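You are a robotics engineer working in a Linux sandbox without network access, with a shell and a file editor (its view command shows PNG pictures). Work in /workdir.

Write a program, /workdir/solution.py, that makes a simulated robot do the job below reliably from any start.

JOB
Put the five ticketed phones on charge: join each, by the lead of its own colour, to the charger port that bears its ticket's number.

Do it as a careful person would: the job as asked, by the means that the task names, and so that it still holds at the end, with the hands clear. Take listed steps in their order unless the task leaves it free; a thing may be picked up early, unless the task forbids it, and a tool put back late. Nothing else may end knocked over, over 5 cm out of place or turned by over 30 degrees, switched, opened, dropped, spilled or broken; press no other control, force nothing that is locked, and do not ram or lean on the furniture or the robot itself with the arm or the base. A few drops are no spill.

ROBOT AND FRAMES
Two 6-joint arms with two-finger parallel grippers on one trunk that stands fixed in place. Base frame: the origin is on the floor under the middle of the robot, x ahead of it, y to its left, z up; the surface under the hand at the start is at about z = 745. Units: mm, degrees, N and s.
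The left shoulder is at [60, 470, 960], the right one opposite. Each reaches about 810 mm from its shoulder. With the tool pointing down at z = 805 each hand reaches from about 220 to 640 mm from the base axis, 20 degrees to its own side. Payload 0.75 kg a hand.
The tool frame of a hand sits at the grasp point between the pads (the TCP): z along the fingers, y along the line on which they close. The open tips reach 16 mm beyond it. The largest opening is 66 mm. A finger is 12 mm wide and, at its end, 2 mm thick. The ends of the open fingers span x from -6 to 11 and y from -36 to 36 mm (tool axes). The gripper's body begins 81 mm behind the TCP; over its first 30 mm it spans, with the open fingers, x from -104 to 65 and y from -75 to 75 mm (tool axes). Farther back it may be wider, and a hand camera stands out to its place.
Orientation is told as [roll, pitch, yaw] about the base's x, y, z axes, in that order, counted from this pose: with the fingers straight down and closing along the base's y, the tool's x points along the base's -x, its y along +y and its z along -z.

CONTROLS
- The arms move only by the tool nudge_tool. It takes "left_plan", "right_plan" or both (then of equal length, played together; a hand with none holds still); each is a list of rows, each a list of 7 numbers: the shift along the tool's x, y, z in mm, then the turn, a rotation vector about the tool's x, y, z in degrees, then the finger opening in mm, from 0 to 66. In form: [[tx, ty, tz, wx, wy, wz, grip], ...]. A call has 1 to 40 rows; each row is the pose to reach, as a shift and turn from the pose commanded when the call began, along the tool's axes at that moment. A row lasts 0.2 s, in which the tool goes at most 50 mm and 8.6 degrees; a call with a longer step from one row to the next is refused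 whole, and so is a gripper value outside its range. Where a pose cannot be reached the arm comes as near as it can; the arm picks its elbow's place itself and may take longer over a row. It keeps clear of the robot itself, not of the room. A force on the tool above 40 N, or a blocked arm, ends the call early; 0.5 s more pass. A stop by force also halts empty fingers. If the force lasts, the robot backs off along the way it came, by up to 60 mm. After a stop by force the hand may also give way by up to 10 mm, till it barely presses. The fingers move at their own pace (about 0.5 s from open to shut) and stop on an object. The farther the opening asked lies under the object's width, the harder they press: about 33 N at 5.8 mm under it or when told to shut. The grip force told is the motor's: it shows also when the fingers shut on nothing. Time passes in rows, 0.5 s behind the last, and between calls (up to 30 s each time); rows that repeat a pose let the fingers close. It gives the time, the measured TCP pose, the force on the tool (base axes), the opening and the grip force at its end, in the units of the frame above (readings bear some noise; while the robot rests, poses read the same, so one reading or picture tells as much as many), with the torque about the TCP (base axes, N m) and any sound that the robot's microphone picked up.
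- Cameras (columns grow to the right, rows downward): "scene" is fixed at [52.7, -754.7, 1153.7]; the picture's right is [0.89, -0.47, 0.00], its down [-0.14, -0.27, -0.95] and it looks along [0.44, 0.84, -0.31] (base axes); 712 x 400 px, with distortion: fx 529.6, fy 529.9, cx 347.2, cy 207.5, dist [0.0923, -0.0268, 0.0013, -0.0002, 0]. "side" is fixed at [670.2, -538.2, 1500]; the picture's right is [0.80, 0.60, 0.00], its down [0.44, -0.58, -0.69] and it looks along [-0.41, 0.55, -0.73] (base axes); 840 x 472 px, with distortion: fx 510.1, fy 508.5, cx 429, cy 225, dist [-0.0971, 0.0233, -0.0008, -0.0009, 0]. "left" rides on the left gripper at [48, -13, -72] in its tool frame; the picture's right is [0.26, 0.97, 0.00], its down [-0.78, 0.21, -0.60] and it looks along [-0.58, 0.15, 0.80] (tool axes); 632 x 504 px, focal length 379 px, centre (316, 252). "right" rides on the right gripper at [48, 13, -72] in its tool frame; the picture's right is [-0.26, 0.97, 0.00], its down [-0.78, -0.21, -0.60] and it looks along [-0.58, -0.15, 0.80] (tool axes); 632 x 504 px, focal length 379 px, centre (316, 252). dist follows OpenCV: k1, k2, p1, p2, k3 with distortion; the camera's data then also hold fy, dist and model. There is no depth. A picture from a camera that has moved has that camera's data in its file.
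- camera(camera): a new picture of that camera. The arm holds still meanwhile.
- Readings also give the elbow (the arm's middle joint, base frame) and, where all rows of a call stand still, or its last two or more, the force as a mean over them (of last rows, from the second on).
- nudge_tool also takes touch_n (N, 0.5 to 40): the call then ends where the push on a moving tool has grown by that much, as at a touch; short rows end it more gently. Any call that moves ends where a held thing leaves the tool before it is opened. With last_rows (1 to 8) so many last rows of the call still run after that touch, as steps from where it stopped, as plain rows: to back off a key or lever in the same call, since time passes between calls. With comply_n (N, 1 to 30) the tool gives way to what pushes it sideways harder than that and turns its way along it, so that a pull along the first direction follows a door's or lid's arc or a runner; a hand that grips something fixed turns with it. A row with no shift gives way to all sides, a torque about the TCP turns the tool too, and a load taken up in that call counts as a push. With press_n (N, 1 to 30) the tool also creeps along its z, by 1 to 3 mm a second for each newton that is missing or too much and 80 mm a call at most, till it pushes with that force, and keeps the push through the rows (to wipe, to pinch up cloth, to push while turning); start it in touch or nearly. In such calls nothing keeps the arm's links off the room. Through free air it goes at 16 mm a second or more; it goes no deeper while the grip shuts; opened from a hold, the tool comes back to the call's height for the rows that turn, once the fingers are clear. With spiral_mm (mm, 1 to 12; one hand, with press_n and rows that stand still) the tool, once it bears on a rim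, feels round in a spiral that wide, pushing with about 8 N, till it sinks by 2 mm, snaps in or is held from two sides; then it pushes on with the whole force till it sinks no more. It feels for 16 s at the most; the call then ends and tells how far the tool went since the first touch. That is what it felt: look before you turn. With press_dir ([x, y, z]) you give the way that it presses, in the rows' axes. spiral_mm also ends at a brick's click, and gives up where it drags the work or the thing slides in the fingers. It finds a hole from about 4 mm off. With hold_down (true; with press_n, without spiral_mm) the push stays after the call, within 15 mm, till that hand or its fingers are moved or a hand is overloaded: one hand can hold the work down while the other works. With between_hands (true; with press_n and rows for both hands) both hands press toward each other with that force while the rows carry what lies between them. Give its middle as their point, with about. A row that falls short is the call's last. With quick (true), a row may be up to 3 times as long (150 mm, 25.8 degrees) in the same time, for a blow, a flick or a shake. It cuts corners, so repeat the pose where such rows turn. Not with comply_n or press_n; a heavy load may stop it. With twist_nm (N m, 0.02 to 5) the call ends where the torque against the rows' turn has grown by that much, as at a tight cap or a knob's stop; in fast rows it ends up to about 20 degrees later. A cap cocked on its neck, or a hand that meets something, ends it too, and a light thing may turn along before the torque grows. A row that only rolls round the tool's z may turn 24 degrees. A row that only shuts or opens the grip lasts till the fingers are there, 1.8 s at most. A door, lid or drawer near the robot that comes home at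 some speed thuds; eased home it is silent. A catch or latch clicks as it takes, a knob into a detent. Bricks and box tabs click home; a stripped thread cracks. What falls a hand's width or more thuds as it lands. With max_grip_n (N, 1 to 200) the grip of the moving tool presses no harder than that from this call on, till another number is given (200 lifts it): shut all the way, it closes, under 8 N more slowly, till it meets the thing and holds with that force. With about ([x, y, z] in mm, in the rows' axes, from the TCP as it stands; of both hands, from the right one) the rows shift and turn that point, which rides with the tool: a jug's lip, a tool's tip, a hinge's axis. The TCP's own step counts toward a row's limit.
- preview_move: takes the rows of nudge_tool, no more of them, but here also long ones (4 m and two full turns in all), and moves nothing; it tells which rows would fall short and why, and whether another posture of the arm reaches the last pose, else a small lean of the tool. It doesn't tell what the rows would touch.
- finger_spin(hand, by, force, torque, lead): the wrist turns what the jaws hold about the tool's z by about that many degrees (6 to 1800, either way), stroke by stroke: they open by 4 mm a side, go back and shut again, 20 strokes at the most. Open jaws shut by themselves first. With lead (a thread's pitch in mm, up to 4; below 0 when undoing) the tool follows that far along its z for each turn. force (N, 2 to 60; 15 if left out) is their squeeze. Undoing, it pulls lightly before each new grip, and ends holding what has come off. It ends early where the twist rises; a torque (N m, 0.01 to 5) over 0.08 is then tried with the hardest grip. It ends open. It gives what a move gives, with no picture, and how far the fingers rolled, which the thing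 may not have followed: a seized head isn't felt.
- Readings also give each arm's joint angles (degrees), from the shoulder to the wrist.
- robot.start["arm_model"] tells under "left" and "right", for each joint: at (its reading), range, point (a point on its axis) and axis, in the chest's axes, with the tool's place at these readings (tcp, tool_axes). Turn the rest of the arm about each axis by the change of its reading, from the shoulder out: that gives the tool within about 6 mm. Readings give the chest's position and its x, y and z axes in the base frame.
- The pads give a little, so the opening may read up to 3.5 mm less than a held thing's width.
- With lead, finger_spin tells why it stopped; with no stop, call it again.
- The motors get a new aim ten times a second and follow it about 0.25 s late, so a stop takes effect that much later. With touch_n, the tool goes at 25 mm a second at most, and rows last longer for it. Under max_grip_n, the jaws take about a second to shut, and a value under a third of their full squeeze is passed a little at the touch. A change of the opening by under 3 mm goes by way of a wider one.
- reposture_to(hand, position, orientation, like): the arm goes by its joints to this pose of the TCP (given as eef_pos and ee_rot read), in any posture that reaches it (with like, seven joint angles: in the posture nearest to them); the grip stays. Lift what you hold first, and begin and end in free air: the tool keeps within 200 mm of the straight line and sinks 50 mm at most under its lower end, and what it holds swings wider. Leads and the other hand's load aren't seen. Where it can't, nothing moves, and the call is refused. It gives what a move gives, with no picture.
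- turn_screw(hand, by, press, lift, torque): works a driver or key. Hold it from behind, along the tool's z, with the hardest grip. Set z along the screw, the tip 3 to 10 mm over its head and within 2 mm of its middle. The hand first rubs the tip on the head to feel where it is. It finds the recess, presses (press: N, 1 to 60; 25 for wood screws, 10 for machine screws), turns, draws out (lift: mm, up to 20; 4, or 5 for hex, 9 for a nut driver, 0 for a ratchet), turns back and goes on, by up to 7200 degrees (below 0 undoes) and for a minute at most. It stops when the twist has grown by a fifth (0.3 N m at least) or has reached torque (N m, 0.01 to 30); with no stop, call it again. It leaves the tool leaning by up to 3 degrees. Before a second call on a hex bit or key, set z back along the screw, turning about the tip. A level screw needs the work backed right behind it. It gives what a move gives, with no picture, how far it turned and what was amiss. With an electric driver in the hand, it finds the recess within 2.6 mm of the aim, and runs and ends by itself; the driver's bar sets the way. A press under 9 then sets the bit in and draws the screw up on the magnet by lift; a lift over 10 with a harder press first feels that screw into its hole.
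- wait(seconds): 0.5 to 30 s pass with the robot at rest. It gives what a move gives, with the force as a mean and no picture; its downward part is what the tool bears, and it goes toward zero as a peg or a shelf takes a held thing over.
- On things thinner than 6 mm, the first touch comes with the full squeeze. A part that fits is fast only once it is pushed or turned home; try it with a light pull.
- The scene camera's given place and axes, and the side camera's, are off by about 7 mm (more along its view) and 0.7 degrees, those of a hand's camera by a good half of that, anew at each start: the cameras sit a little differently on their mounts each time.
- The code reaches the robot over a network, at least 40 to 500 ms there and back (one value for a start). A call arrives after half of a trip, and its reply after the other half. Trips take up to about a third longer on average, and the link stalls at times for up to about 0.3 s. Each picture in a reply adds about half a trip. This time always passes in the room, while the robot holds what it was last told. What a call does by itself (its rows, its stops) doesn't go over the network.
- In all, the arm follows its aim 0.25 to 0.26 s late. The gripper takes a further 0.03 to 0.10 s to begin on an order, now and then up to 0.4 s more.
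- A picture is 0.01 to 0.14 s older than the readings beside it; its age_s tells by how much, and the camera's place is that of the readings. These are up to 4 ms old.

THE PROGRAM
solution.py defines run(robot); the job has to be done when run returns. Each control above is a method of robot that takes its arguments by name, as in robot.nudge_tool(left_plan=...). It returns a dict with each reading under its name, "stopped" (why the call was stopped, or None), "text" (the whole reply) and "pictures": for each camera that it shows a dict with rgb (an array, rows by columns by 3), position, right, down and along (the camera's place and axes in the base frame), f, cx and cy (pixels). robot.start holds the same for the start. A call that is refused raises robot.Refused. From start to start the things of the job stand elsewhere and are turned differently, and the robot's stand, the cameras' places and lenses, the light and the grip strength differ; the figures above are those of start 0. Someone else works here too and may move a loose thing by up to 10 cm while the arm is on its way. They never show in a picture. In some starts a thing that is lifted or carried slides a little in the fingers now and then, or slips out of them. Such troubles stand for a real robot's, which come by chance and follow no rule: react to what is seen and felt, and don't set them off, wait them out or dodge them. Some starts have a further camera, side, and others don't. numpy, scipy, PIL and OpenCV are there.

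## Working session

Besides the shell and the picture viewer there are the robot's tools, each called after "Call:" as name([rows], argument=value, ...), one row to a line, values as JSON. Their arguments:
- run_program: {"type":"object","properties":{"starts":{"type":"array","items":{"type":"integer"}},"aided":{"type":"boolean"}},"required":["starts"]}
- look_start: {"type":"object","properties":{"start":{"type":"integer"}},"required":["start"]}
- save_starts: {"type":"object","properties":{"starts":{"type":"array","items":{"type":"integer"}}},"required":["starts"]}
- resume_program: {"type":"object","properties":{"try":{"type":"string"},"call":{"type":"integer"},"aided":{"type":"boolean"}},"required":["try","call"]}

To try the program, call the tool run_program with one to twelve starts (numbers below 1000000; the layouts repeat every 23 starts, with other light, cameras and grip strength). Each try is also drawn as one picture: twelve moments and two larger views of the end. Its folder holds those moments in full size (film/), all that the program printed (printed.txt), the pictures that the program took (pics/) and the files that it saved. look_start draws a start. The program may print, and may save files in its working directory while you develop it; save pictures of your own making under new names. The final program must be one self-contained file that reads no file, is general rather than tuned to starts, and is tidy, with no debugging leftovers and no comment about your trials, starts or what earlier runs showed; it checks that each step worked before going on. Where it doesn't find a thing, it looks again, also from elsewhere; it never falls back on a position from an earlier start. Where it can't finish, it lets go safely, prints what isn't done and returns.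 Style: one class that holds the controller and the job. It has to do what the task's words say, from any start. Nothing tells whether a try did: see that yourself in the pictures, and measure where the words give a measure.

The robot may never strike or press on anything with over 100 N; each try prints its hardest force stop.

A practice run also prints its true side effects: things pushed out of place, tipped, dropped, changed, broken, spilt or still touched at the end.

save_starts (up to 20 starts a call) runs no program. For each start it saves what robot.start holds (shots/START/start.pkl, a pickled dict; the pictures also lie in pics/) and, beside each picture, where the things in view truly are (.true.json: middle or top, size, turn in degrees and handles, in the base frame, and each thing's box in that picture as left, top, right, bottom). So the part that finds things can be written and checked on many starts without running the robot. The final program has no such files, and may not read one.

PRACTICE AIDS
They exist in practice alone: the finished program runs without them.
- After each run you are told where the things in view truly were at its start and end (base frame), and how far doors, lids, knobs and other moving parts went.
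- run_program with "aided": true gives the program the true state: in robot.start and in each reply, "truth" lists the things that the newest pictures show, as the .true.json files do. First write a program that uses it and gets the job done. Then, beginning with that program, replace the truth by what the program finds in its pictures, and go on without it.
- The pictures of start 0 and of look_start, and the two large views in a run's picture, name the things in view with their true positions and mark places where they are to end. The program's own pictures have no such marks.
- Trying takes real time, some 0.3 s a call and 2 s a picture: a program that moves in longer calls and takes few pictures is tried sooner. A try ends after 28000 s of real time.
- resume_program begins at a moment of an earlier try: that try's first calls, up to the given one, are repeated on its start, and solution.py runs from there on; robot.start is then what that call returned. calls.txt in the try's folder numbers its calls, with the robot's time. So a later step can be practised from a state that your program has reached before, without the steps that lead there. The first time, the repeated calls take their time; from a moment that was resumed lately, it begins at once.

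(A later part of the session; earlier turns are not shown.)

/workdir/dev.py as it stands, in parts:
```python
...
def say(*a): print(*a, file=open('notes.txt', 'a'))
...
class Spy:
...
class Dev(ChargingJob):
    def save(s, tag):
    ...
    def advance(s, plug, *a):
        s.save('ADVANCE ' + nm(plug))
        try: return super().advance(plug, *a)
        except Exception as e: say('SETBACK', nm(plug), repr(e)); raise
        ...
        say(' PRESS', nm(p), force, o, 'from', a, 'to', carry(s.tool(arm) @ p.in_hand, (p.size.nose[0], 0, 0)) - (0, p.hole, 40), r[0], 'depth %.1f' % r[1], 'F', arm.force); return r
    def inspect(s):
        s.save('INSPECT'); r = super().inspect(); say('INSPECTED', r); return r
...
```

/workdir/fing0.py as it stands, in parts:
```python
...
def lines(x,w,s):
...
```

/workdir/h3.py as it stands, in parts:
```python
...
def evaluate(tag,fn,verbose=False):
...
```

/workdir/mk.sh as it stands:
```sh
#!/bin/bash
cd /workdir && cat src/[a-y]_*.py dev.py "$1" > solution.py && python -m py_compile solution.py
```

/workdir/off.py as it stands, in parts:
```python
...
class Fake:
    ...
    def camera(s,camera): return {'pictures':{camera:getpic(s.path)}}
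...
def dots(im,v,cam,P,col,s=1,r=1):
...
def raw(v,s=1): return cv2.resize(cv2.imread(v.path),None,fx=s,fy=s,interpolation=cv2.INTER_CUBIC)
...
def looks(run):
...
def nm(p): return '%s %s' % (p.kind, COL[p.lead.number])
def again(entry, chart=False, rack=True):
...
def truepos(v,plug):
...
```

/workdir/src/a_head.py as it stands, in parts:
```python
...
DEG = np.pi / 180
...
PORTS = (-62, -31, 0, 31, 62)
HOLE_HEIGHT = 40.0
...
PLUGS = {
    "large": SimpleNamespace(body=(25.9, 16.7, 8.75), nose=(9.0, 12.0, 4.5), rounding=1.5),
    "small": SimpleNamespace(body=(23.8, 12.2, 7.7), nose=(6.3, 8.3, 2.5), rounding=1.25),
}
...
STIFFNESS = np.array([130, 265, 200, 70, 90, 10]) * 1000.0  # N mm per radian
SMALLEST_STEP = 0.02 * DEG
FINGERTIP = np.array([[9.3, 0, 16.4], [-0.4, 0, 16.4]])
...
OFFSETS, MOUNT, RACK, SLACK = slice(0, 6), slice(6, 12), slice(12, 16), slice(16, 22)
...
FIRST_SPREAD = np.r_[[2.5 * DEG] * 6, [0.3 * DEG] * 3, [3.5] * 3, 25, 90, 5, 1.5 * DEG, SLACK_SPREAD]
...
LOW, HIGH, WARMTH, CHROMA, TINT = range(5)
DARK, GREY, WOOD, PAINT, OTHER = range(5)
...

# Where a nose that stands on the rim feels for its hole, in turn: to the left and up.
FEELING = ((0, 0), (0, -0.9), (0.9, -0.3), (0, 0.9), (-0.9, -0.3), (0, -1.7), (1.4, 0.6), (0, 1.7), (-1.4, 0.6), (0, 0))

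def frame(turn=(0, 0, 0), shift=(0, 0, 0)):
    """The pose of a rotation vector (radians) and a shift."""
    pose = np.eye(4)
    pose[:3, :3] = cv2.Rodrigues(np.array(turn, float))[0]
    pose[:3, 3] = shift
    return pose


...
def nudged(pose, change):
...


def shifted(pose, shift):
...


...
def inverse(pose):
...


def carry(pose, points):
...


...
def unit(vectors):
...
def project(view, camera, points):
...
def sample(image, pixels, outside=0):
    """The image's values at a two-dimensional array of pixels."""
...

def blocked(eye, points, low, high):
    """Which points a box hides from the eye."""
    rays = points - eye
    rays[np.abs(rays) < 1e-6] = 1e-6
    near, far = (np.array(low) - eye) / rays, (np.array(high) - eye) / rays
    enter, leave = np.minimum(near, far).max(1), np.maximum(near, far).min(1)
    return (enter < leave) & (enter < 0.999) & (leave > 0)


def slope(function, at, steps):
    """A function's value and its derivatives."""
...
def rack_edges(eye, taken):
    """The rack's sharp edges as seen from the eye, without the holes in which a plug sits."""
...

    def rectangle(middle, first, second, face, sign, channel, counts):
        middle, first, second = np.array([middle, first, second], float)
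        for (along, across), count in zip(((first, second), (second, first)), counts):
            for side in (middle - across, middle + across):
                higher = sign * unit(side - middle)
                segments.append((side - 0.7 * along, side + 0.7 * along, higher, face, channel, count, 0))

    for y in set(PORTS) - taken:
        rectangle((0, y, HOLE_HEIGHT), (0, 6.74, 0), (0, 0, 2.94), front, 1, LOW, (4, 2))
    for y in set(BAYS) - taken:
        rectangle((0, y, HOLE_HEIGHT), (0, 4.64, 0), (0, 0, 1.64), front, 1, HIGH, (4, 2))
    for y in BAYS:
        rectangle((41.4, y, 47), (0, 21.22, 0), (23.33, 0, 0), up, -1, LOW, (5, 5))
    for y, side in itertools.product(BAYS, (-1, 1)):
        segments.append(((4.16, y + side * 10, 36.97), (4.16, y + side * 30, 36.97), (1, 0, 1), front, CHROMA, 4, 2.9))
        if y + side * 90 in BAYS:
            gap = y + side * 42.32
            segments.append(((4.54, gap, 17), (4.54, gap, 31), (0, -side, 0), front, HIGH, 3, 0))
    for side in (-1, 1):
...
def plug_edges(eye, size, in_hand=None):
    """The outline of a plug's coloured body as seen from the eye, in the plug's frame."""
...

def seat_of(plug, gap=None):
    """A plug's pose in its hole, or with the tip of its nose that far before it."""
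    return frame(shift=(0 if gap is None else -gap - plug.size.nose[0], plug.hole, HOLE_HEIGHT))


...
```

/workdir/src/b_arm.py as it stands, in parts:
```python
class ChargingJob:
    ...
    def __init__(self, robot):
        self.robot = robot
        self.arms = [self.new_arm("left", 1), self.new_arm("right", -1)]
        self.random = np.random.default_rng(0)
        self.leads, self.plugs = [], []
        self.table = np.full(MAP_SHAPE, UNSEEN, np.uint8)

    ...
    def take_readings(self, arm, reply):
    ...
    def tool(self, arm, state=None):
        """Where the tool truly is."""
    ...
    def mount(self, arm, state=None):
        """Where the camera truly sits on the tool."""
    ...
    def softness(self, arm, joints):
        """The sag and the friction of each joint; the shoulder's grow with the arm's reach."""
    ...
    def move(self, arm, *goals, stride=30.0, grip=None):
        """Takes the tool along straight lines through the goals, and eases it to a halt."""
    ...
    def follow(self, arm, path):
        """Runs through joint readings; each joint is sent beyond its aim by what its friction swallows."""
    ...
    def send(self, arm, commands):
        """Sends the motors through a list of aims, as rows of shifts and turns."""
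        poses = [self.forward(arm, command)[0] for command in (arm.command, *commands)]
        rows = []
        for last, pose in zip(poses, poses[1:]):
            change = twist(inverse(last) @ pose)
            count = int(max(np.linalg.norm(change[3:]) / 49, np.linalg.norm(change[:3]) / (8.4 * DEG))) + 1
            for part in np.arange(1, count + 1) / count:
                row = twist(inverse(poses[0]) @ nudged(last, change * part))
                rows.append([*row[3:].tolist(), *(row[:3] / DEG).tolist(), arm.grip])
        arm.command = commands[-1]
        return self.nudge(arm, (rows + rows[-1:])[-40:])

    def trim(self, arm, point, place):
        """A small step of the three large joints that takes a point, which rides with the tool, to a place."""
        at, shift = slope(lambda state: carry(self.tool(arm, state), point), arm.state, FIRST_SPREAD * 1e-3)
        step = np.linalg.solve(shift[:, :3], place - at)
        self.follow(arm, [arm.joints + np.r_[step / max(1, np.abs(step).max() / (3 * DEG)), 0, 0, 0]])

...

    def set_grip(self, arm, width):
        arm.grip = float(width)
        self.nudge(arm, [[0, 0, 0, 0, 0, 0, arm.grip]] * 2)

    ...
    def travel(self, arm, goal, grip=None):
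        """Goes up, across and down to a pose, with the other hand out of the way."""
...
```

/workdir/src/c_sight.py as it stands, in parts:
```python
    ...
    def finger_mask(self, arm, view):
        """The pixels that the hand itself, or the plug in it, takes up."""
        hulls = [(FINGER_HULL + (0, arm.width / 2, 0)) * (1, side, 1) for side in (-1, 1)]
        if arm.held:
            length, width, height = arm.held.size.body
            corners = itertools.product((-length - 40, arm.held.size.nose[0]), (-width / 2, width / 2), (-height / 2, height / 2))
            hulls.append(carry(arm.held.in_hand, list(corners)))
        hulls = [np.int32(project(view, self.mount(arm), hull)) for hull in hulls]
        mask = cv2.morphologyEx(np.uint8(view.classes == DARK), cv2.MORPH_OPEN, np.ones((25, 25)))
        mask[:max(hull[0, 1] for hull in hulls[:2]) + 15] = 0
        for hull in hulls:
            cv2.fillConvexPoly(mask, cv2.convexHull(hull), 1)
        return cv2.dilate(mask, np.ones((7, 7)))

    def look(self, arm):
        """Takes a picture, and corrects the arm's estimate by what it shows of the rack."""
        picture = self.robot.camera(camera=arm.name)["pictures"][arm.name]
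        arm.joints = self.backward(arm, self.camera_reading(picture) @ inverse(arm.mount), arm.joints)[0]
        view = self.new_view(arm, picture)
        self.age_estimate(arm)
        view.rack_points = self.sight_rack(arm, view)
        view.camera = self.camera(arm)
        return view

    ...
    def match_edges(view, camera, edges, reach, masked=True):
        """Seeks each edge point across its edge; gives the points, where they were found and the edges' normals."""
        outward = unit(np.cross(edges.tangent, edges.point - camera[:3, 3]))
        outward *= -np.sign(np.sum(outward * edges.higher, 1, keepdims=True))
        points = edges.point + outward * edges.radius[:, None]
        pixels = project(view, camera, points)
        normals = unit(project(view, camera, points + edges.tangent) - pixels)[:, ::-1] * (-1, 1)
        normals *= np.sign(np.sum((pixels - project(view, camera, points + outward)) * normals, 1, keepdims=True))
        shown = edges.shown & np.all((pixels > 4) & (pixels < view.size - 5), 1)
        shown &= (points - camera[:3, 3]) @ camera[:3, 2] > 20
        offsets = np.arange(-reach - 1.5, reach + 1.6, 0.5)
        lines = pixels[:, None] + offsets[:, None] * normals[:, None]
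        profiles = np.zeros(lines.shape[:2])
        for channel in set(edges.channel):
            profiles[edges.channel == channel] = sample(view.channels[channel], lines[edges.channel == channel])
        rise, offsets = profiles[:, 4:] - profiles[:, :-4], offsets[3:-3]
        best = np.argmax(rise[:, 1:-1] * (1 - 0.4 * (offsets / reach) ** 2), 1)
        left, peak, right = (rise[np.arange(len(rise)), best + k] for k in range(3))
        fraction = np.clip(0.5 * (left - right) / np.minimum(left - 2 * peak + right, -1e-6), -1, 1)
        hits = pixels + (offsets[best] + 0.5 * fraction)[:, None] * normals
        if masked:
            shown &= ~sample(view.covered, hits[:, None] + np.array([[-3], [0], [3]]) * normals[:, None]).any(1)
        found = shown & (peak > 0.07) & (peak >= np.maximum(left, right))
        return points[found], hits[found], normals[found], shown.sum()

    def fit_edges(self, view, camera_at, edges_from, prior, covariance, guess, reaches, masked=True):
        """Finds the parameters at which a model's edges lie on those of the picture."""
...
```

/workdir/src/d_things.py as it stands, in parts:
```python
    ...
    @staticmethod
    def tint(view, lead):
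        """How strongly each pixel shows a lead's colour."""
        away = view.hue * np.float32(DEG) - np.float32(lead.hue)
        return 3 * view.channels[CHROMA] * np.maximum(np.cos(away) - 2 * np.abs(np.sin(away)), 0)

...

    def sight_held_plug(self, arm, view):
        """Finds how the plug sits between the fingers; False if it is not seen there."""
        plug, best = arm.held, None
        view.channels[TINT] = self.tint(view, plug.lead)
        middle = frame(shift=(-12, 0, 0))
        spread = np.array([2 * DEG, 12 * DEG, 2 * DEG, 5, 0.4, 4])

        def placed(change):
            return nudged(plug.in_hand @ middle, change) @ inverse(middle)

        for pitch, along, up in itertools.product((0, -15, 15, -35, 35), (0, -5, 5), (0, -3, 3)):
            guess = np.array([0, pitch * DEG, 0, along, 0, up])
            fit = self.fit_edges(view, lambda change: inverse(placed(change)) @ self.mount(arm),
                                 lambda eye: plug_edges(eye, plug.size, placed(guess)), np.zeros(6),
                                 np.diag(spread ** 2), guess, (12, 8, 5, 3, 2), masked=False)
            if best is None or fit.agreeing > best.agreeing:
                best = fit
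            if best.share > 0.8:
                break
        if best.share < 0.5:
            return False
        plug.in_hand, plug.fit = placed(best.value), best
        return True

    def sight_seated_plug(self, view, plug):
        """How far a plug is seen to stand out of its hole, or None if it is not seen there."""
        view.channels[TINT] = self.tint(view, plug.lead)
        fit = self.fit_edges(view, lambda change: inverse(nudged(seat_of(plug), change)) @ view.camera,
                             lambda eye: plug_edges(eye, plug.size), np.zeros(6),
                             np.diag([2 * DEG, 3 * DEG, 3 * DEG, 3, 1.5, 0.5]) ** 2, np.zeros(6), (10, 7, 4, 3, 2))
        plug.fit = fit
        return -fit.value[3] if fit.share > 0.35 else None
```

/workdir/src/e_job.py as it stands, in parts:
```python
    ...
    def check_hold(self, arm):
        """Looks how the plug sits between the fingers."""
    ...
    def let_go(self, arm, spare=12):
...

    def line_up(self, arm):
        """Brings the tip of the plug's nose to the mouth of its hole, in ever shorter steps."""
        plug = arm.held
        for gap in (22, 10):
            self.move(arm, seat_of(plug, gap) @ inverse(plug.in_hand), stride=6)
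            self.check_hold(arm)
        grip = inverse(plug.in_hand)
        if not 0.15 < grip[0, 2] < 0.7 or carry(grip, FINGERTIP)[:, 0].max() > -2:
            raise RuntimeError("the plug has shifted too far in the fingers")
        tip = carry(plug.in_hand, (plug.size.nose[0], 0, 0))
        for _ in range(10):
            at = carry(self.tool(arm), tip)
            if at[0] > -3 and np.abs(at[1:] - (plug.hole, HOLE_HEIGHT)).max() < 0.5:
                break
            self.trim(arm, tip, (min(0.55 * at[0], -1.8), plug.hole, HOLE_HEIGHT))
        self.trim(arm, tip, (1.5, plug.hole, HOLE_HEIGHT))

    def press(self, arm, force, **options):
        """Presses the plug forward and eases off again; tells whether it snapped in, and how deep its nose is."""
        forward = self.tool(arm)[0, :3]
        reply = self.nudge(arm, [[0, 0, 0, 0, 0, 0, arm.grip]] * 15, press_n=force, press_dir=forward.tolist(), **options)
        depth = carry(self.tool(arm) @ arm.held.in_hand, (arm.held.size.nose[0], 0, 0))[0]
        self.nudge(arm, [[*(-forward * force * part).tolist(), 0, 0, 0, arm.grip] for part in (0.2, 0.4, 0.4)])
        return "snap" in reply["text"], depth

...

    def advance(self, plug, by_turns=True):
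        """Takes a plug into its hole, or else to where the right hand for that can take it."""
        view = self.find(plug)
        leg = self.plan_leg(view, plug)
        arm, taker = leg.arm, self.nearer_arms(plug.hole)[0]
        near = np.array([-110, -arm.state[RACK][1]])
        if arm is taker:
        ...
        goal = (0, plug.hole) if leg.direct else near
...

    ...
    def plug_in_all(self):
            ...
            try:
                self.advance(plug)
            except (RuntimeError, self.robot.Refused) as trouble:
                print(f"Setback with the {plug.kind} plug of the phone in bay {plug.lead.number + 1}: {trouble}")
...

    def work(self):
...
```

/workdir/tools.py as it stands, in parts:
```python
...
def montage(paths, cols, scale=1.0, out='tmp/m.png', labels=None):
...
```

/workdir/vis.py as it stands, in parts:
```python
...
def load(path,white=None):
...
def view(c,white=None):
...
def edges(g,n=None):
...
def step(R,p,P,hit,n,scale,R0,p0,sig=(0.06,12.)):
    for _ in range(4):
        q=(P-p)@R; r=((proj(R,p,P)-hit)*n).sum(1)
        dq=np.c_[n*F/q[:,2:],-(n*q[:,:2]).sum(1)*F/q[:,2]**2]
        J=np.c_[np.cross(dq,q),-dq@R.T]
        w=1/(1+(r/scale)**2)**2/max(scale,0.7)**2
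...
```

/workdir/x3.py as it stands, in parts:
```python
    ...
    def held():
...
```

```bash
cd /workdir && python - <<'E'
s=open('src/c_sight.py').read()
old=s[s.index("        profiles = np.zeros(lines.shape[:2])"):s.index("        best = np.argmax(rise")]
new='''        rise, offsets = np.zeros((len(lines), len(offsets) - 4)), offsets[3:-3]
        for channel in set(edges.channel):
            profiles = sample(view.channels[channel], lines[edges.channel == channel])
            steps = profiles[:, 4:] - profiles[:, :-4]
            rise[edges.channel == channel] = steps if steps.ndim == 2 else np.linalg.norm(steps, axis=2)
'''
open('src/c_sight.py','w').write(s.replace(old,new))
E
cat > h6.py <<'E'
from h3 import *
import warnings; warnings.simplefilter('ignore')
def stage(job,arm,v,p,ch,reaches):
    v.channels[TINT]=ch
    middle = frame(shift=(-12, 0, 0)); spread = np.array([2 * DEG, 12 * DEG, 2 * DEG, 5, 0.4, 4])
    placed=lambda ch: nudged(p.in_hand @ middle, ch) @ inverse(middle)
    fit=job.fit_edges(v,lambda ch: inverse(placed(ch))@job.mount(arm),lambda eye: plug_edges(eye,p.size,p.in_hand),np.zeros(6),np.diag(spread**2),np.zeros(6),reaches,masked=False)
    p.in_hand=placed(fit.value); return fit.share
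def mk(kind):
    def f(job,arm,v,p):
        p.size=PLUGS[p.kind]; sh=stage(job,arm,v,p,job.tint(v,p.lead),(8,5,3))
        rgb=cv2.GaussianBlur(v.raw,(0,0),0.7); c=cv2.cvtColor(np.float32([[[p.lead.hue/DEG%360,1,1]]]),cv2.COLOR_HSV2RGB)[0,0]; c=unit(c-c.mean())
        ch={'mag':rgb*2,'lin':rgb@np.float32(c)*3,'chr':(rgb-0.8*rgb.mean(2,keepdims=True))*3}[kind]
        return stage(job,arm,v,p,ch,(2,2,2))
    return f
for k in ('mag','lin','chr'): evaluate(k,mk(k))
E
python h6.py
```

```text
== mag 11s
  large blue    29 [ 0.09  0.75  0.75 -0.08  0.12  0.77] [0.61 0.42 0.44 0.63 0.54 0.08]
  large green   12 [ 0.59  0.01  0.35 -0.13  0.29  0.72] [0.46 0.29 0.21 0.63 0.44 0.12]
  large purple  15 [0.14 0.24 0.63 0.6  0.45 0.65] [0.52 0.5  0.4  0.76 1.12 0.11]
  large red      8 [ 0.24 -0.    0.41  0.13 -0.06  0.73] [0.67 0.31 0.19 0.49 0.6  0.09]
  large yellow   5 [-0.22  0.73  0.56  0.37 -0.11  0.72] [1.43 0.28 0.44 5.73 0.66 0.15]
  small blue     4 [-0.02  0.2   0.9    nan -0.52  0.68] [1.33 0.29 0.68  nan 0.18 0.03]
  small green    2 [ 2.07 -0.15 -0.31  1.53  0.77  0.24] [0.18 0.39 0.56 1.89 0.06 0.24]
  small purple   6 [ 0.33 -0.13  0.14 -0.36 -0.43  0.58] [1.04 0.33 0.34 2.16 0.56 0.08]
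  small red     34 [ 0.27  0.19  0.6  -0.37  0.17  0.74] [0.89 0.45 0.55 1.08 0.55 0.12]
  small yellow   4 [0.82 0.05 0.67 0.1  1.23 0.64] [2.33 0.25 0.58 0.12 1.53 0.04]
  all [ 0.17  0.24  0.53 -0.08  0.16  0.71] rms [0.99 0.57 0.73 1.79 0.78 0.71]
== lin 13s
  large blue    29 [ 0.42  0.77  0.44 -0.44  0.37  0.72] [0.52 0.47 0.36 0.37 0.41 0.07]
  large green   12 [ 0.6   0.01  0.24 -0.14  0.21  0.77] [0.41 0.31 0.18 0.4  0.33 0.04]
  large purple  15 [ 0.36  0.24  0.47 -0.03  0.43  0.7 ] [0.37 0.46 0.35 0.45 0.97 0.12]
  large red      8 [ 0.35 -0.04  0.29  0.05  0.04  0.68] [0.72 0.34 0.18 0.46 0.42 0.06]
  large yellow   5 [ 0.24  0.58  0.23 -0.54  0.06  0.63] [1.33 0.21 0.38 6.64 0.42 0.16]
  small blue     4 [ 0.04  0.08  0.61   nan -0.66  0.76] [0.16 0.08 0.11  nan 0.19 0.08]
  small green    2 [ 1.27 -0.3  -0.22  1.06  0.13  0.7 ] [0.02 0.4  0.47 1.04 0.01 0.13]
  small purple   6 [-0.1  -0.07  0.04 -0.21 -0.34  0.62] [0.6  0.29 0.44 1.03 0.29 0.1 ]
  small red     34 [ 0.5   0.27  0.48 -0.37  0.1   0.73] [0.69 0.44 0.51 0.7  0.36 0.07]
  small yellow   4 [0.29 0.04 0.93 0.33 1.22 0.65] [2.6  0.13 0.42 0.09 1.48 0.13]
  all [ 0.43  0.27  0.33 -0.23  0.16  0.72] rms [0.9  0.57 0.57 1.83 0.65 0.72]
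== chr 12s
  large blue    29 [ 0.33  0.79  0.48 -0.43  0.27  0.74] [0.48 0.47 0.34 0.39 0.39 0.08]
  large green   12 [ 0.63  0.08  0.33 -0.14  0.17  0.76] [0.44 0.3  0.17 0.28 0.3  0.05]
  large purple  15 [0.43 0.22 0.27 0.1  0.38 0.7 ] [0.52 0.5  0.32 0.53 1.04 0.08]
  large red      8 [0.29 0.   0.36 0.07 0.1  0.7 ] [0.71 0.37 0.13 0.44 0.48 0.08]
  large yellow   5 [ 0.06  0.53  0.25 -0.34  0.02  0.72] [1.04 0.22 0.38 6.54 0.45 0.13]
  small blue     4 [ 0.27  0.14  0.62   nan -0.61  0.75] [0.48 0.12 0.25  nan 0.2  0.05]
  small green    2 [ 2.02 -0.22 -0.93 -0.38  0.56  0.26] [0.24 0.45 0.06 0.02 0.14 0.26]
  small purple   6 [ 0.04 -0.17  0.18 -0.2  -0.28  0.65] [0.24 0.31 0.28 0.49 0.45 0.07]
  small red     34 [ 0.31  0.24  0.55 -0.25  0.    0.75] [0.69 0.45 0.49 0.74 0.47 0.08]
  small yellow   4 [0.31 0.04 0.85 0.23 1.46 0.69] [2.19 0.2  0.39 0.33 1.58 0.09]
  all [ 0.34  0.24  0.39 -0.14  0.16  0.72] rms [0.87 0.57 0.59 1.79 0.69 0.72]
```

```bash
cd /workdir && python - <<'E'
s=open('src/c_sight.py').read()
old=s[s.index("        rise, offsets = np.zeros((len(lines)"):s.index("        best = np.argmax(rise")]
new='''        profiles = np.zeros(lines.shape[:2])
        for channel in set(edges.channel):
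            profiles[edges.channel == channel] = sample(view.channels[channel], lines[edges.channel == channel])
        rise, offsets = profiles[:, 4:] - profiles[:, :-4], offsets[3:-3]
'''
open('src/c_sight.py','w').write(s.replace(old,new))
E
cat > h7.py <<'E'
from off import *
ims=[]
for run,ns in (('013_start1',(582,712,446)),('013_start2',(185,258)),('013_start0',(412,))):
    L=looks(run)
    for n in ns:
        job,arm,v=again(L[n]); p=arm.held
        im=raw(v,2); taken={q.hole for q in job.plugs if q.seated}; e=rack_edges(v.camera[:3,3],taken)
        P,h,nn,_=job.match_edges(v,v.camera,e,2); dots(im,v,v.camera,e.point[e.shown],(0,0,255),2)
        for q,hh,m in zip(project(v,v.camera,P),h,nn): cv2.circle(im,tuple(np.int32(np.round((hh+.5)*2-.5))),2,(0,255,0) if abs((q-hh)@m)<1.2 else (0,255,255),-1)
        ims.append(im[200:1000,200:1100]); print(n,v.rack_points,nm(p),truepos(v,p))
montage(ims,3,0.7)
E
python h7.py
```

```text
582 40 large blue (array([-27.34, -55.15,  49.29]), 181.0, 2)
712 23 large blue (array([-32.34, -65.15,  41.29]), 181.0, 2)
446 31 small yellow (array([-25.27, 128.  ,  40.61]), 0.0, 4)
185 43 small yellow (array([-33.73, 130.15,  37.39]), 179.0, -4)
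258 25 small red (array([-15.25, 222.  ,  38.15]), 0.0, 1)
412 44 small green (array([ -18.26, -219.31,   40.15]), -2.0, 1)
```

View /workdir/tmp/m.png

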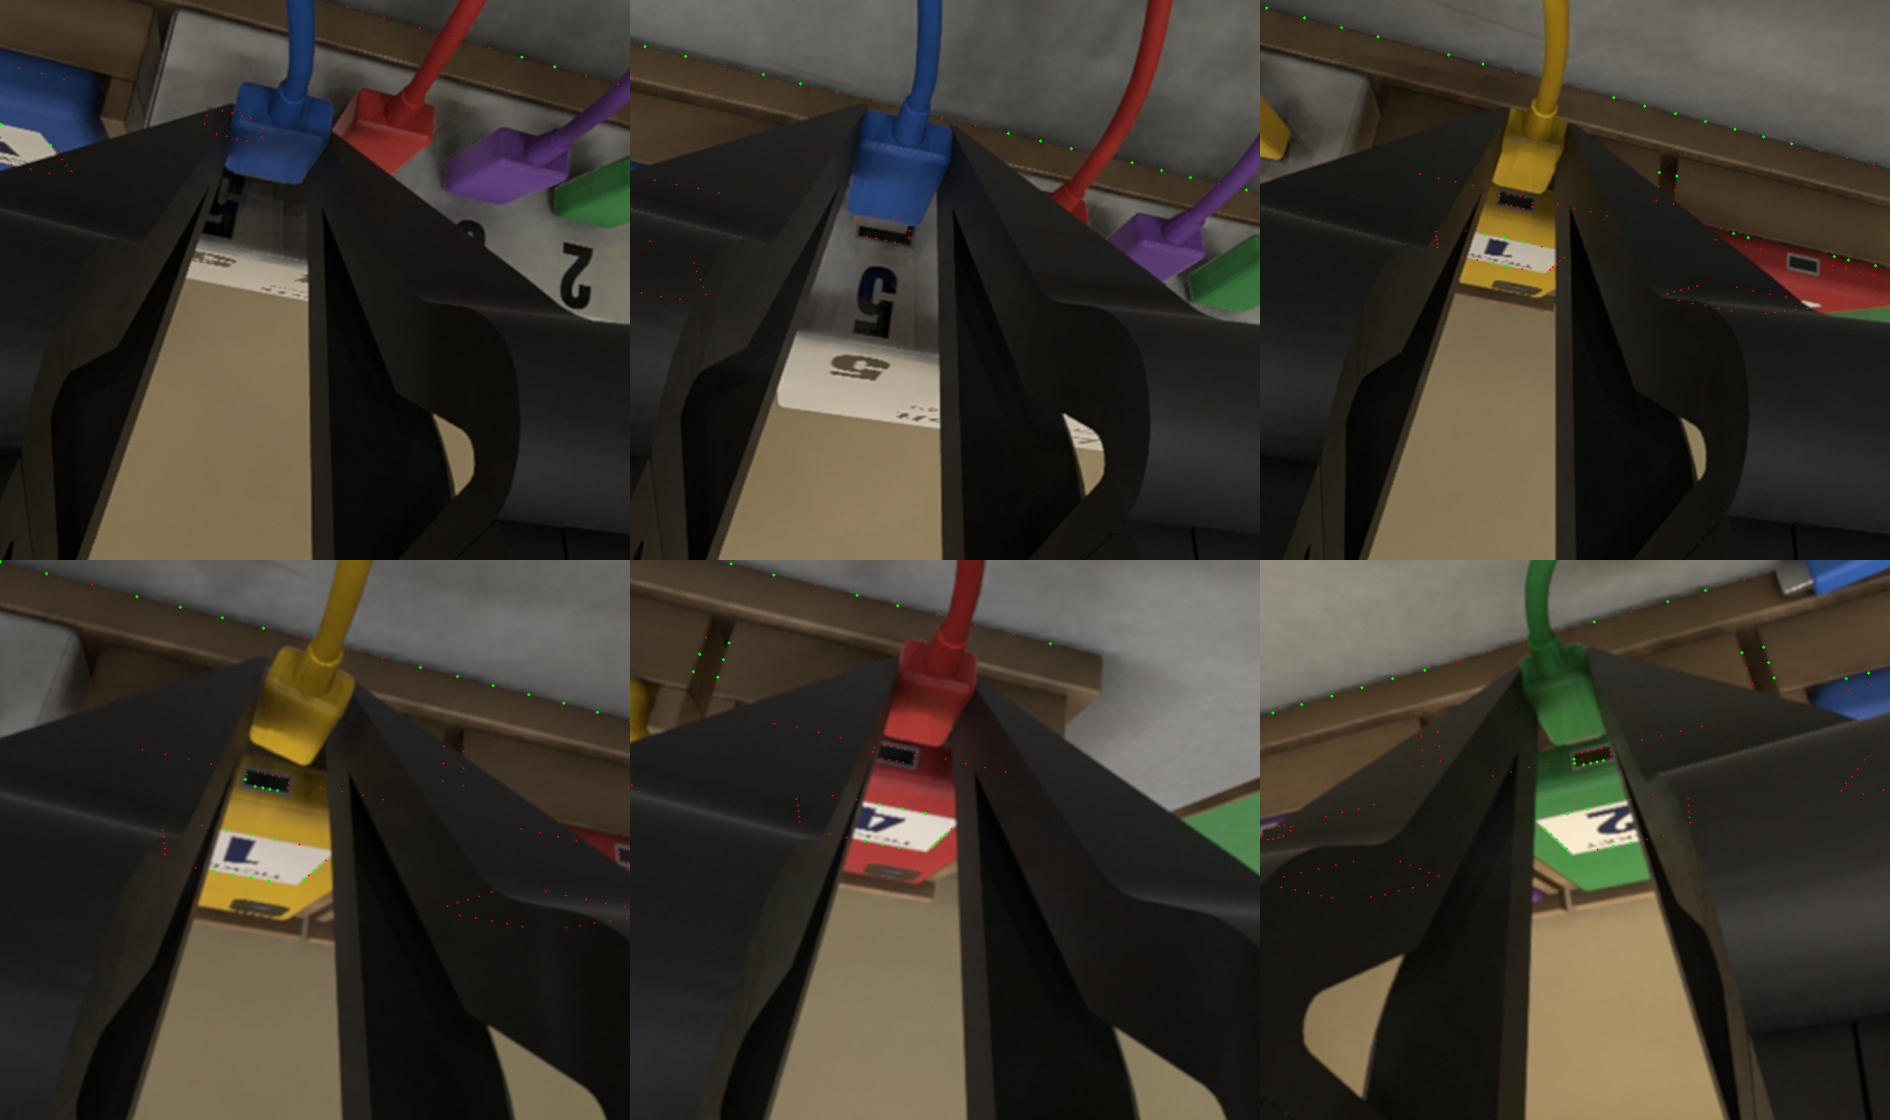

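```bash
cd /workdir && python - <<'E'
s=open('src/a_head.py').read()
s=s.replace("(0, 6.74, 0), (0, 0, 2.94), front, 1, LOW, (4, 2))","(0, 6.74, 0), (0, 0, 2.94), front, 1, LOW, closely(y))")
s=s.replace("(0, 4.64, 0), (0, 0, 1.64), front, 1, HIGH, (4, 2))","(0, 4.64, 0), (0, 0, 1.64), front, 1, HIGH, closely(y))")
s=s.replace('''    for y in set(PORTS) - taken:''','''    def closely(y):
        return (8, 6) if np.linalg.norm(eye - (0, y, HOLE_HEIGHT)) < 160 else (4, 2)

    for y in set(PORTS) - taken:''')
open('src/a_head.py','w').write(s)

s=open('src/c_sight.py').read()
old=s[s.index("        if arm.held:\n            length, width"):s.index("    def look(self")]
new='''        hulls = [np.int32(project(view, self.mount(arm), hull)) for hull in hulls]
        mask = cv2.morphologyEx(np.uint8(view.classes == DARK), cv2.MORPH_OPEN, np.ones((25, 25)))
        mask[:max(hull[0, 1] for hull in hulls) + 15] = 0
        for hull in hulls:
            cv2.fillConvexPoly(mask, cv2.convexHull(hull), 1)
        mask = cv2.dilate(mask, np.ones((5, 5)))
        if arm.held:
            (length, width, height), nose = arm.held.size.body, arm.held.size.nose
            for box in (corners((-length - 40, 0), width, height), corners((0, nose[0]), *nose[1:])):
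                fill(mask, view, self.mount(arm), carry(arm.held.in_hand, box), 1)
        return mask

'''
s=s.replace(old,new)
s=s.replace("np.array([[-3], [0], [3]]) * normals","np.array([[-2], [0], [2]]) * normals")
open('src/c_sight.py','w').write(s)

s=open('src/a_head.py').read()
s=s.replace('''def blocked(''','''def corners(ends, width, height):
    """The corners of a box that lies along the x axis."""
    return np.array(list(itertools.product(ends, (-width / 2, width / 2), (-height / 2, height / 2))))


def fill(image, view, camera, points, value):
    """Paints the pixels that the hull of some points takes up."""
    if ((points - camera[:3, 3]) @ camera[:3, 2]).min() > 15:
        cv2.fillConvexPoly(image, cv2.convexHull(np.int32(np.round(project(view, camera, points)))), value)
    return image


def blocked(''')
open('src/a_head.py','w').write(s)

s=open('src/d_things.py').read()
s=s.replace('''    def tint(view, lead):
        """How strongly each pixel shows a lead's colour."""''','''    def tint(view, lead, strictness=2):
        """How strongly each pixel shows a lead's colour; without strictness, blurred edges stay where they are."""''')
s=s.replace("return 3 * view.channels[CHROMA] * np.maximum(np.cos(away) - 2 * np.abs(np.sin(away)), 0)",
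 "likeness = np.cos(away) - strictness * np.abs(np.sin(away))\n        return 3 * view.channels[CHROMA] * (np.maximum(likeness, 0) if strictness else likeness)")
old=s[s.index("    def sight_held_plug"):s.index("    def sight_seated_plug")]
new='''    def sight_held_plug(self, arm, view):
        """Finds how the plug sits between the fingers; False if it is not seen there."""
        plug, middle, best = arm.held, frame(shift=(-12, 0, 0)), None
        spread = np.diag([5 * DEG, 12 * DEG, 2 * DEG, 5, 0.4, 4]) ** 2

        def placed(change):
            return nudged(plug.in_hand @ middle, change) @ inverse(middle)

        def fitted(guess, reaches):
            return self.fit_edges(view, lambda change: inverse(placed(change)) @ self.mount(arm),
                                  lambda eye: plug_edges(eye, plug.size, placed(guess)), np.zeros(6), spread, guess,
                                  reaches, masked=False)

        view.channels[TINT] = self.tint(view, plug.lead)
        for roll, pitch, along, up in HELD_GUESSES:
            fit = fitted(np.array([roll * DEG, pitch * DEG, 0, along, 0, up]), (12, 8, 5, 3))
            if best is None or fit.agreeing > best.agreeing:
                best = fit
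            if best.share > 0.72:
                break
        if best.share < 0.5:
            return False
        view.channels[TINT] = self.tint(view, plug.lead, 0)
        plug.in_hand, plug.fit = placed(fitted(best.value, (2, 2, 2)).value), best
        return True

'''
s=s.replace(old,new)
open('src/d_things.py','w').write(s)
s=open('src/a_head.py').read()
s=s.replace('''# Where a nose''','''# How a plug may have shifted in the fingers: roll, pitch (degrees), along and up.
HELD_GUESSES = ((0, 0, 0, 0), (0, 0, -5, 0), (0, 0, 5, 0), (0, 0, 0, -4), (0, -15, 0, 0), (0, 15, 0, 0), (20, 0, 0, 0),
                (-20, 0, 0, 0), (0, 0, 0, 4), (0, -35, 0, 0), (0, 35, 0, 0), (0, -15, -6, -4), (0, 15, -6, -4))

# Where a nose''')
open('src/a_head.py','w').write(s)
E
cat > h6.py <<'E'
from off import *
import warnings; warnings.simplefilter('ignore')
C=pickle.load(open('tmp/held.pkl','rb')); R={}; LL={}; t0=time.time()
for run,n,a,d,path,(pos,yaw,up),rp in C:
    L=LL[run]=LL.get(run) or looks(run); e=L[n]
    for p in e[0][2]['plugs']: p.size=PLUGS[p.kind]
    job,arm,v=again(e); p=arm.held; ok=job.sight_held_plug(arm,v)
    T=job.tool(arm)@p.in_hand; r=Rotation.from_matrix(T[:3,:3]).as_euler('xyz',degrees=True)
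    R.setdefault(nm(p),[]).append(np.r_[T[:3,3]-pos,np.nan if up is None else -r[1]-up,r[2]-yaw,p.fit.share if ok else 0,r[0],v.rack_points])
    if np.abs(R[nm(p)][-1][:3]).max()>1.6 or not ok or abs(r[0])>4: print(run,n,nm(p),R[nm(p)][-1])
for k in sorted(R): A=np.array(R[k]); print('  %-13s %2d'%(k,len(A)),np.nanmedian(A,0),np.nanstd(A,0))
A=np.concatenate(list(R.values())); print('  all',np.nanmedian(A,0),'rms',np.sqrt(np.nanmean(A**2,0)),time.time()-t0)
E
python h6.py
```

```text
013_start0 52 large green [ 1.74  0.69 -0.46 -0.09  0.49  0.84 -0.93 74.  ]
013_start0 412 small green [ 2.13 -0.28 -1.11 -1.19  1.7   0.91 -0.27 66.  ]
013_start1 365 small blue [ 3.11  0.42 -0.79   nan -0.17  0.85 -2.51 63.  ]
013_start1 595 large blue [ 1.79  1.11  0.54   nan  0.29  0.86 -1.04 54.  ]
013_start1 1511 small red [ 1.68  1.   -0.3   0.16  0.25  0.87 -0.93 49.  ]
013_start2 183 small yellow [ 2.4   0.33  0.64   nan -1.69  0.75  0.52 37.  ]
013_start10 1099 small red [ 1.83  0.51  0.56 -0.13 -0.03  0.85 -0.11 50.  ]
  large blue    29 [ 0.46  0.79  0.4  -0.35  0.29  0.88 -0.13 55.  ] [ 0.52  0.45  0.36  0.42  0.36  0.06  0.92 18.4 ]
  large green   12 [ 1.05  0.12 -0.04 -0.03  0.17  0.83  0.17 57.  ] [ 0.44  0.33  0.21  0.36  0.31  0.06  0.47 13.47]
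  large purple  15 [ 0.34  0.19  0.45 -0.17  0.41  0.83  0.45 47.  ] [ 0.38  0.44  0.24  0.45  1.01  0.07  0.73 12.86]
  large red      8 [ 0.5  -0.03  0.28  0.37  0.02  0.8  -0.18 54.  ] [ 0.61  0.34  0.22  0.4   0.38  0.03  0.47 14.18]
  large yellow   5 [ 0.06  0.46  0.5  -0.07  0.16  0.74 -0.26 58.  ] [ 0.6   0.11  0.34  0.54  0.4   0.06  0.85 12.13]
  small blue     4 [ 0.8   0.37  0.2    nan -0.15  0.84 -1.61 63.5 ] [1.43 0.14 0.7   nan 0.19 0.06 0.94 9.28]
  small green    2 [ 1.8   0.12 -0.67 -1.69  1.31  0.93 -0.16 56.  ] [ 0.33  0.4   0.44  0.5   0.4   0.02  0.12 10.  ]
  small purple   6 [ 0.12 -0.19  0.03 -0.47 -0.23  0.78  0.22 56.  ] [0.51 0.32 0.31 0.47 0.43 0.12 0.42 4.56]
  small red     34 [ 0.47  0.26  0.45 -0.38  0.15  0.86 -0.07 52.5 ] [0.67 0.42 0.46 0.82 0.39 0.05 0.65 7.29]
  small yellow   4 [ 0.53  0.22  0.67  0.73  0.84  0.77 -0.31 54.  ] [ 1.22  0.17  0.3   1.1   1.32  0.08  1.18 12.1 ]
  all [ 0.49  0.32  0.37 -0.16  0.18  0.84 -0.09 55.  ] rms [ 0.9   0.55  0.54  0.72  0.64  0.84  0.81 55.42] 38.0298969745636
```

```bash
cd /workdir && python - <<'E'
s=open('src/b_arm.py').read()
old=s[s.index("    def trim("):s.index("    def set_grip")]
new='''    def leverage(self, arm, point):
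        """Where a point that rides with the tool is, and how it shifts with each joint."""
        at, shift = slope(lambda state: carry(self.tool(arm, state), point), arm.state, FIRST_SPREAD * 1e-3)
        return at, shift[:, OFFSETS]

    def trim(self, arm, point, place):
        """A small step of the three large joints that takes a point, which rides with the tool, to a place."""
        at, shift = self.leverage(arm, point)
        step = np.linalg.solve(shift[:, :3], place - at)
        self.follow(arm, [arm.joints + np.r_[step / max(1, np.abs(step).max() / (3 * DEG)), 0, 0, 0]])

    def nudge(self, arm, rows):
        reply = self.robot.nudge_tool(**{arm.name + "_plan": rows})
        for each in self.arms:
            self.take_readings(each, reply)
        self.snapped = self.snapped or "snap" in reply["text"]
        if reply["stopped"]:
            arm.command = arm.joints + self.softness(arm, arm.joints)[0]
            raise RuntimeError(f"the {arm.name} hand was stopped: {reply['stopped']}")

'''
s=s.replace(old,new).replace("        return self.nudge(arm, (rows","        self.nudge(arm, (rows").replace("self.leads, self.plugs = [], []","self.leads, self.plugs, self.snapped = [], [], False")
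open('src/b_arm.py','w').write(s)

s=open('src/e_job.py').read()
old=s[s.index("    def line_up("):s.index("    def advance(")]
new='''    def line_up(self, arm, mouth, gaps):
        """Brings the tip of the plug's nose before a place at the mouth of its hole, in ever shorter steps."""
        plug = arm.held
        for gap in gaps:
            self.move(arm, seat_of(plug, gap) @ inverse(plug.in_hand), stride=6)
            self.check_hold(arm)
        grip = inverse(plug.in_hand)
        if not 0.15 < grip[0, 2] < 0.7 or carry(grip, FINGERTIP)[:, 0].max() > -2:
            raise RuntimeError("the plug has shifted too far in the fingers")
        for _ in range(8):
            at = carry(self.tool(arm), nose_tip(plug))
            if at[0] > -3.5 and np.abs(at[1:] - mouth).max() < 0.6:
                break
            self.trim(arm, nose_tip(plug), (min(0.5 * at[0], -2), *mouth))

    def feed(self, arm, mouth):
        """Feeds the nose forward in short steps and pushes the harder, the more it is held up; tells how deep it got.

        Each joint is sent beyond its place by what it yields under the push, so that the push stays straight.
        """
        wrist, way, drift = arm.command[3:], np.zeros(3), np.zeros(3)
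        push, depth, inside, self.snapped = 0.0, -np.inf, False, False
        for count in range(30):
            at, shift = self.leverage(arm, nose_tip(arm.held))
            if not inside and at[0] > ENTERED:
                inside, mouth = True, at[1:]
            gained, depth = at[0] - depth, at[0]
            if gained < 0.4 and depth > -1.5:
                push += 2.5 if inside else 2
            if self.snapped or push > (PUSH_HOME if inside else PUSH_FEELING) or np.linalg.norm(arm.force) > 30:
                break
            miss = mouth - at[1:]
            if inside:
                miss -= np.clip(miss, -0.4, 0.4)
            step = np.linalg.solve(shift[:, :3], np.r_[1.0, miss])
            way = np.where(np.abs(step) > SMALLEST_STEP, np.sign(step), way)
            drift += np.linalg.solve(shift[:, :3], np.r_[0, miss]) * 0.8 * (count > 0)
            sag, friction = self.softness(arm, arm.joints)
            command = np.r_[(arm.joints + sag)[:3] + step + drift + way * (friction[:3] - 0.08 * DEG), wrist]
            self.send(arm, [command + push * shift[0] / STIFFNESS])
        slack = np.r_[(arm.joints + self.softness(arm, arm.joints)[0])[:3], wrist]
        self.send(arm, [(arm.command + slack) / 2, slack])
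        return depth

    def plug_in(self, arm):
        plug = arm.held
        self.travel(arm, shifted(seat_of(plug, 28) @ inverse(plug.in_hand), (0, 0, 15)))
        gaps = (24, 13)
        for aside in FEELING:
            mouth = np.add((plug.hole, HOLE_HEIGHT), aside)
            self.line_up(arm, mouth, gaps)
            depth = self.feed(arm, mouth)
            if self.snapped or depth > ENTERED:
                plug.seated = True
                return self.let_go(arm, 8 if plug.kind == "large" else 16)
            gaps = (13,)
        raise RuntimeError("the plug did not go into its hole")

'''
s=s.replace(old,new)
s=s.replace('''                self.advance(plug)
            except''','''                for _ in range(4):
                    if not plug.seated:
                        self.advance(plug)
            except''')
open('src/e_job.py','w').write(s)

s=open('src/a_head.py').read()
old=s[s.index("# Where a nose"):s.index("\n\ndef frame")]
s=s.replace(old,'''# Where a nose is tried in turn, to the left of its hole's middle and above it.
FEELING = ((0, 0), (0, 0), (0, -0.8), (0, 0.8), (0.8, 0), (-0.8, 0))
ENTERED = 2.8  # a nose that has got this deep is in its hole
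PUSH_FEELING, PUSH_HOME = 9.0, 22.0  # newtons
''')
s=s.replace('''def seat_of(''','''def nose_tip(plug):
    """The tip of a held plug's nose, in the tool's frame."""
    return carry(plug.in_hand, (plug.size.nose[0], 0, 0))


def seat_of(''')
open('src/a_head.py','w').write(s)

s=open('dev.py').read()
old=s[s.index("    def press(s"):s.index("    def inspect(s)")]
new='''    def send(s, arm, commands):
        try: super().send(arm, commands)
        finally:
            if s.feeding: p = arm.held; say('      #%d tip' % s.robot.n, carry(s.tool(arm), nose_tip(p)) - (0, p.hole, 40), 'F', arm.force, 'M', (arm.torque * 1000).round(), 'e', ((arm.command - arm.joints - s.softness(arm, arm.joints)[0]) / DEG).round(1), 'w', arm.width)
    feeding = False; limit = 1e9
    def feed(s, arm, mouth):
        p = arm.held; a = carry(s.tool(arm), nose_tip(p)) - (0, p.hole, 40); s.feeding = True; n = s.robot.n
        try: d = super().feed(arm, mouth)
        finally: s.feeding = False
        say(' FEED', arm.name, nm(p), mouth - (p.hole, 40), 'from', a, 'to', carry(s.tool(arm), nose_tip(p)) - (0, p.hole, 40), 'SNAP' if s.snapped else 'no', 'depth %.1f' % d, 'calls', s.robot.n - n)
        if s.peek:
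            keep = p.in_hand, arm.state, arm.covariance; s.sight_held_plug(arm, s.look(arm)); p.in_hand, arm.state, arm.covariance = keep
        return d
    peek = False
'''
s=s.replace(old,new).replace("        s.save('ADVANCE ' + nm(plug))","        s.save('ADVANCE ' + nm(plug))\n        if s.robot.last['time'] > s.limit: raise TimeoutError")
open('dev.py','w').write(s)
E
cat > xb.py <<'E'
MOST_SETBACKS = 1
class Quick(Dev):
    limit = 420; peek = True
    def look_down(s, place, arms):
        s.tries = getattr(s, 'tries', 0) + 1
        if s.tries > 3: raise RuntimeError('not found quickly')
        return super().look_down(place, arms)
    def advance(s, *a): s.tries = 0; return super().advance(*a)
    def inspect(s): raise TimeoutError
def run(robot):
    try: Quick(Spy(robot)).work()
    except TimeoutError: pass
    except Exception: say(traceback.format_exc()); raise
    say('END')
E
./mk.sh xb.py
```

```text
(no output)
```

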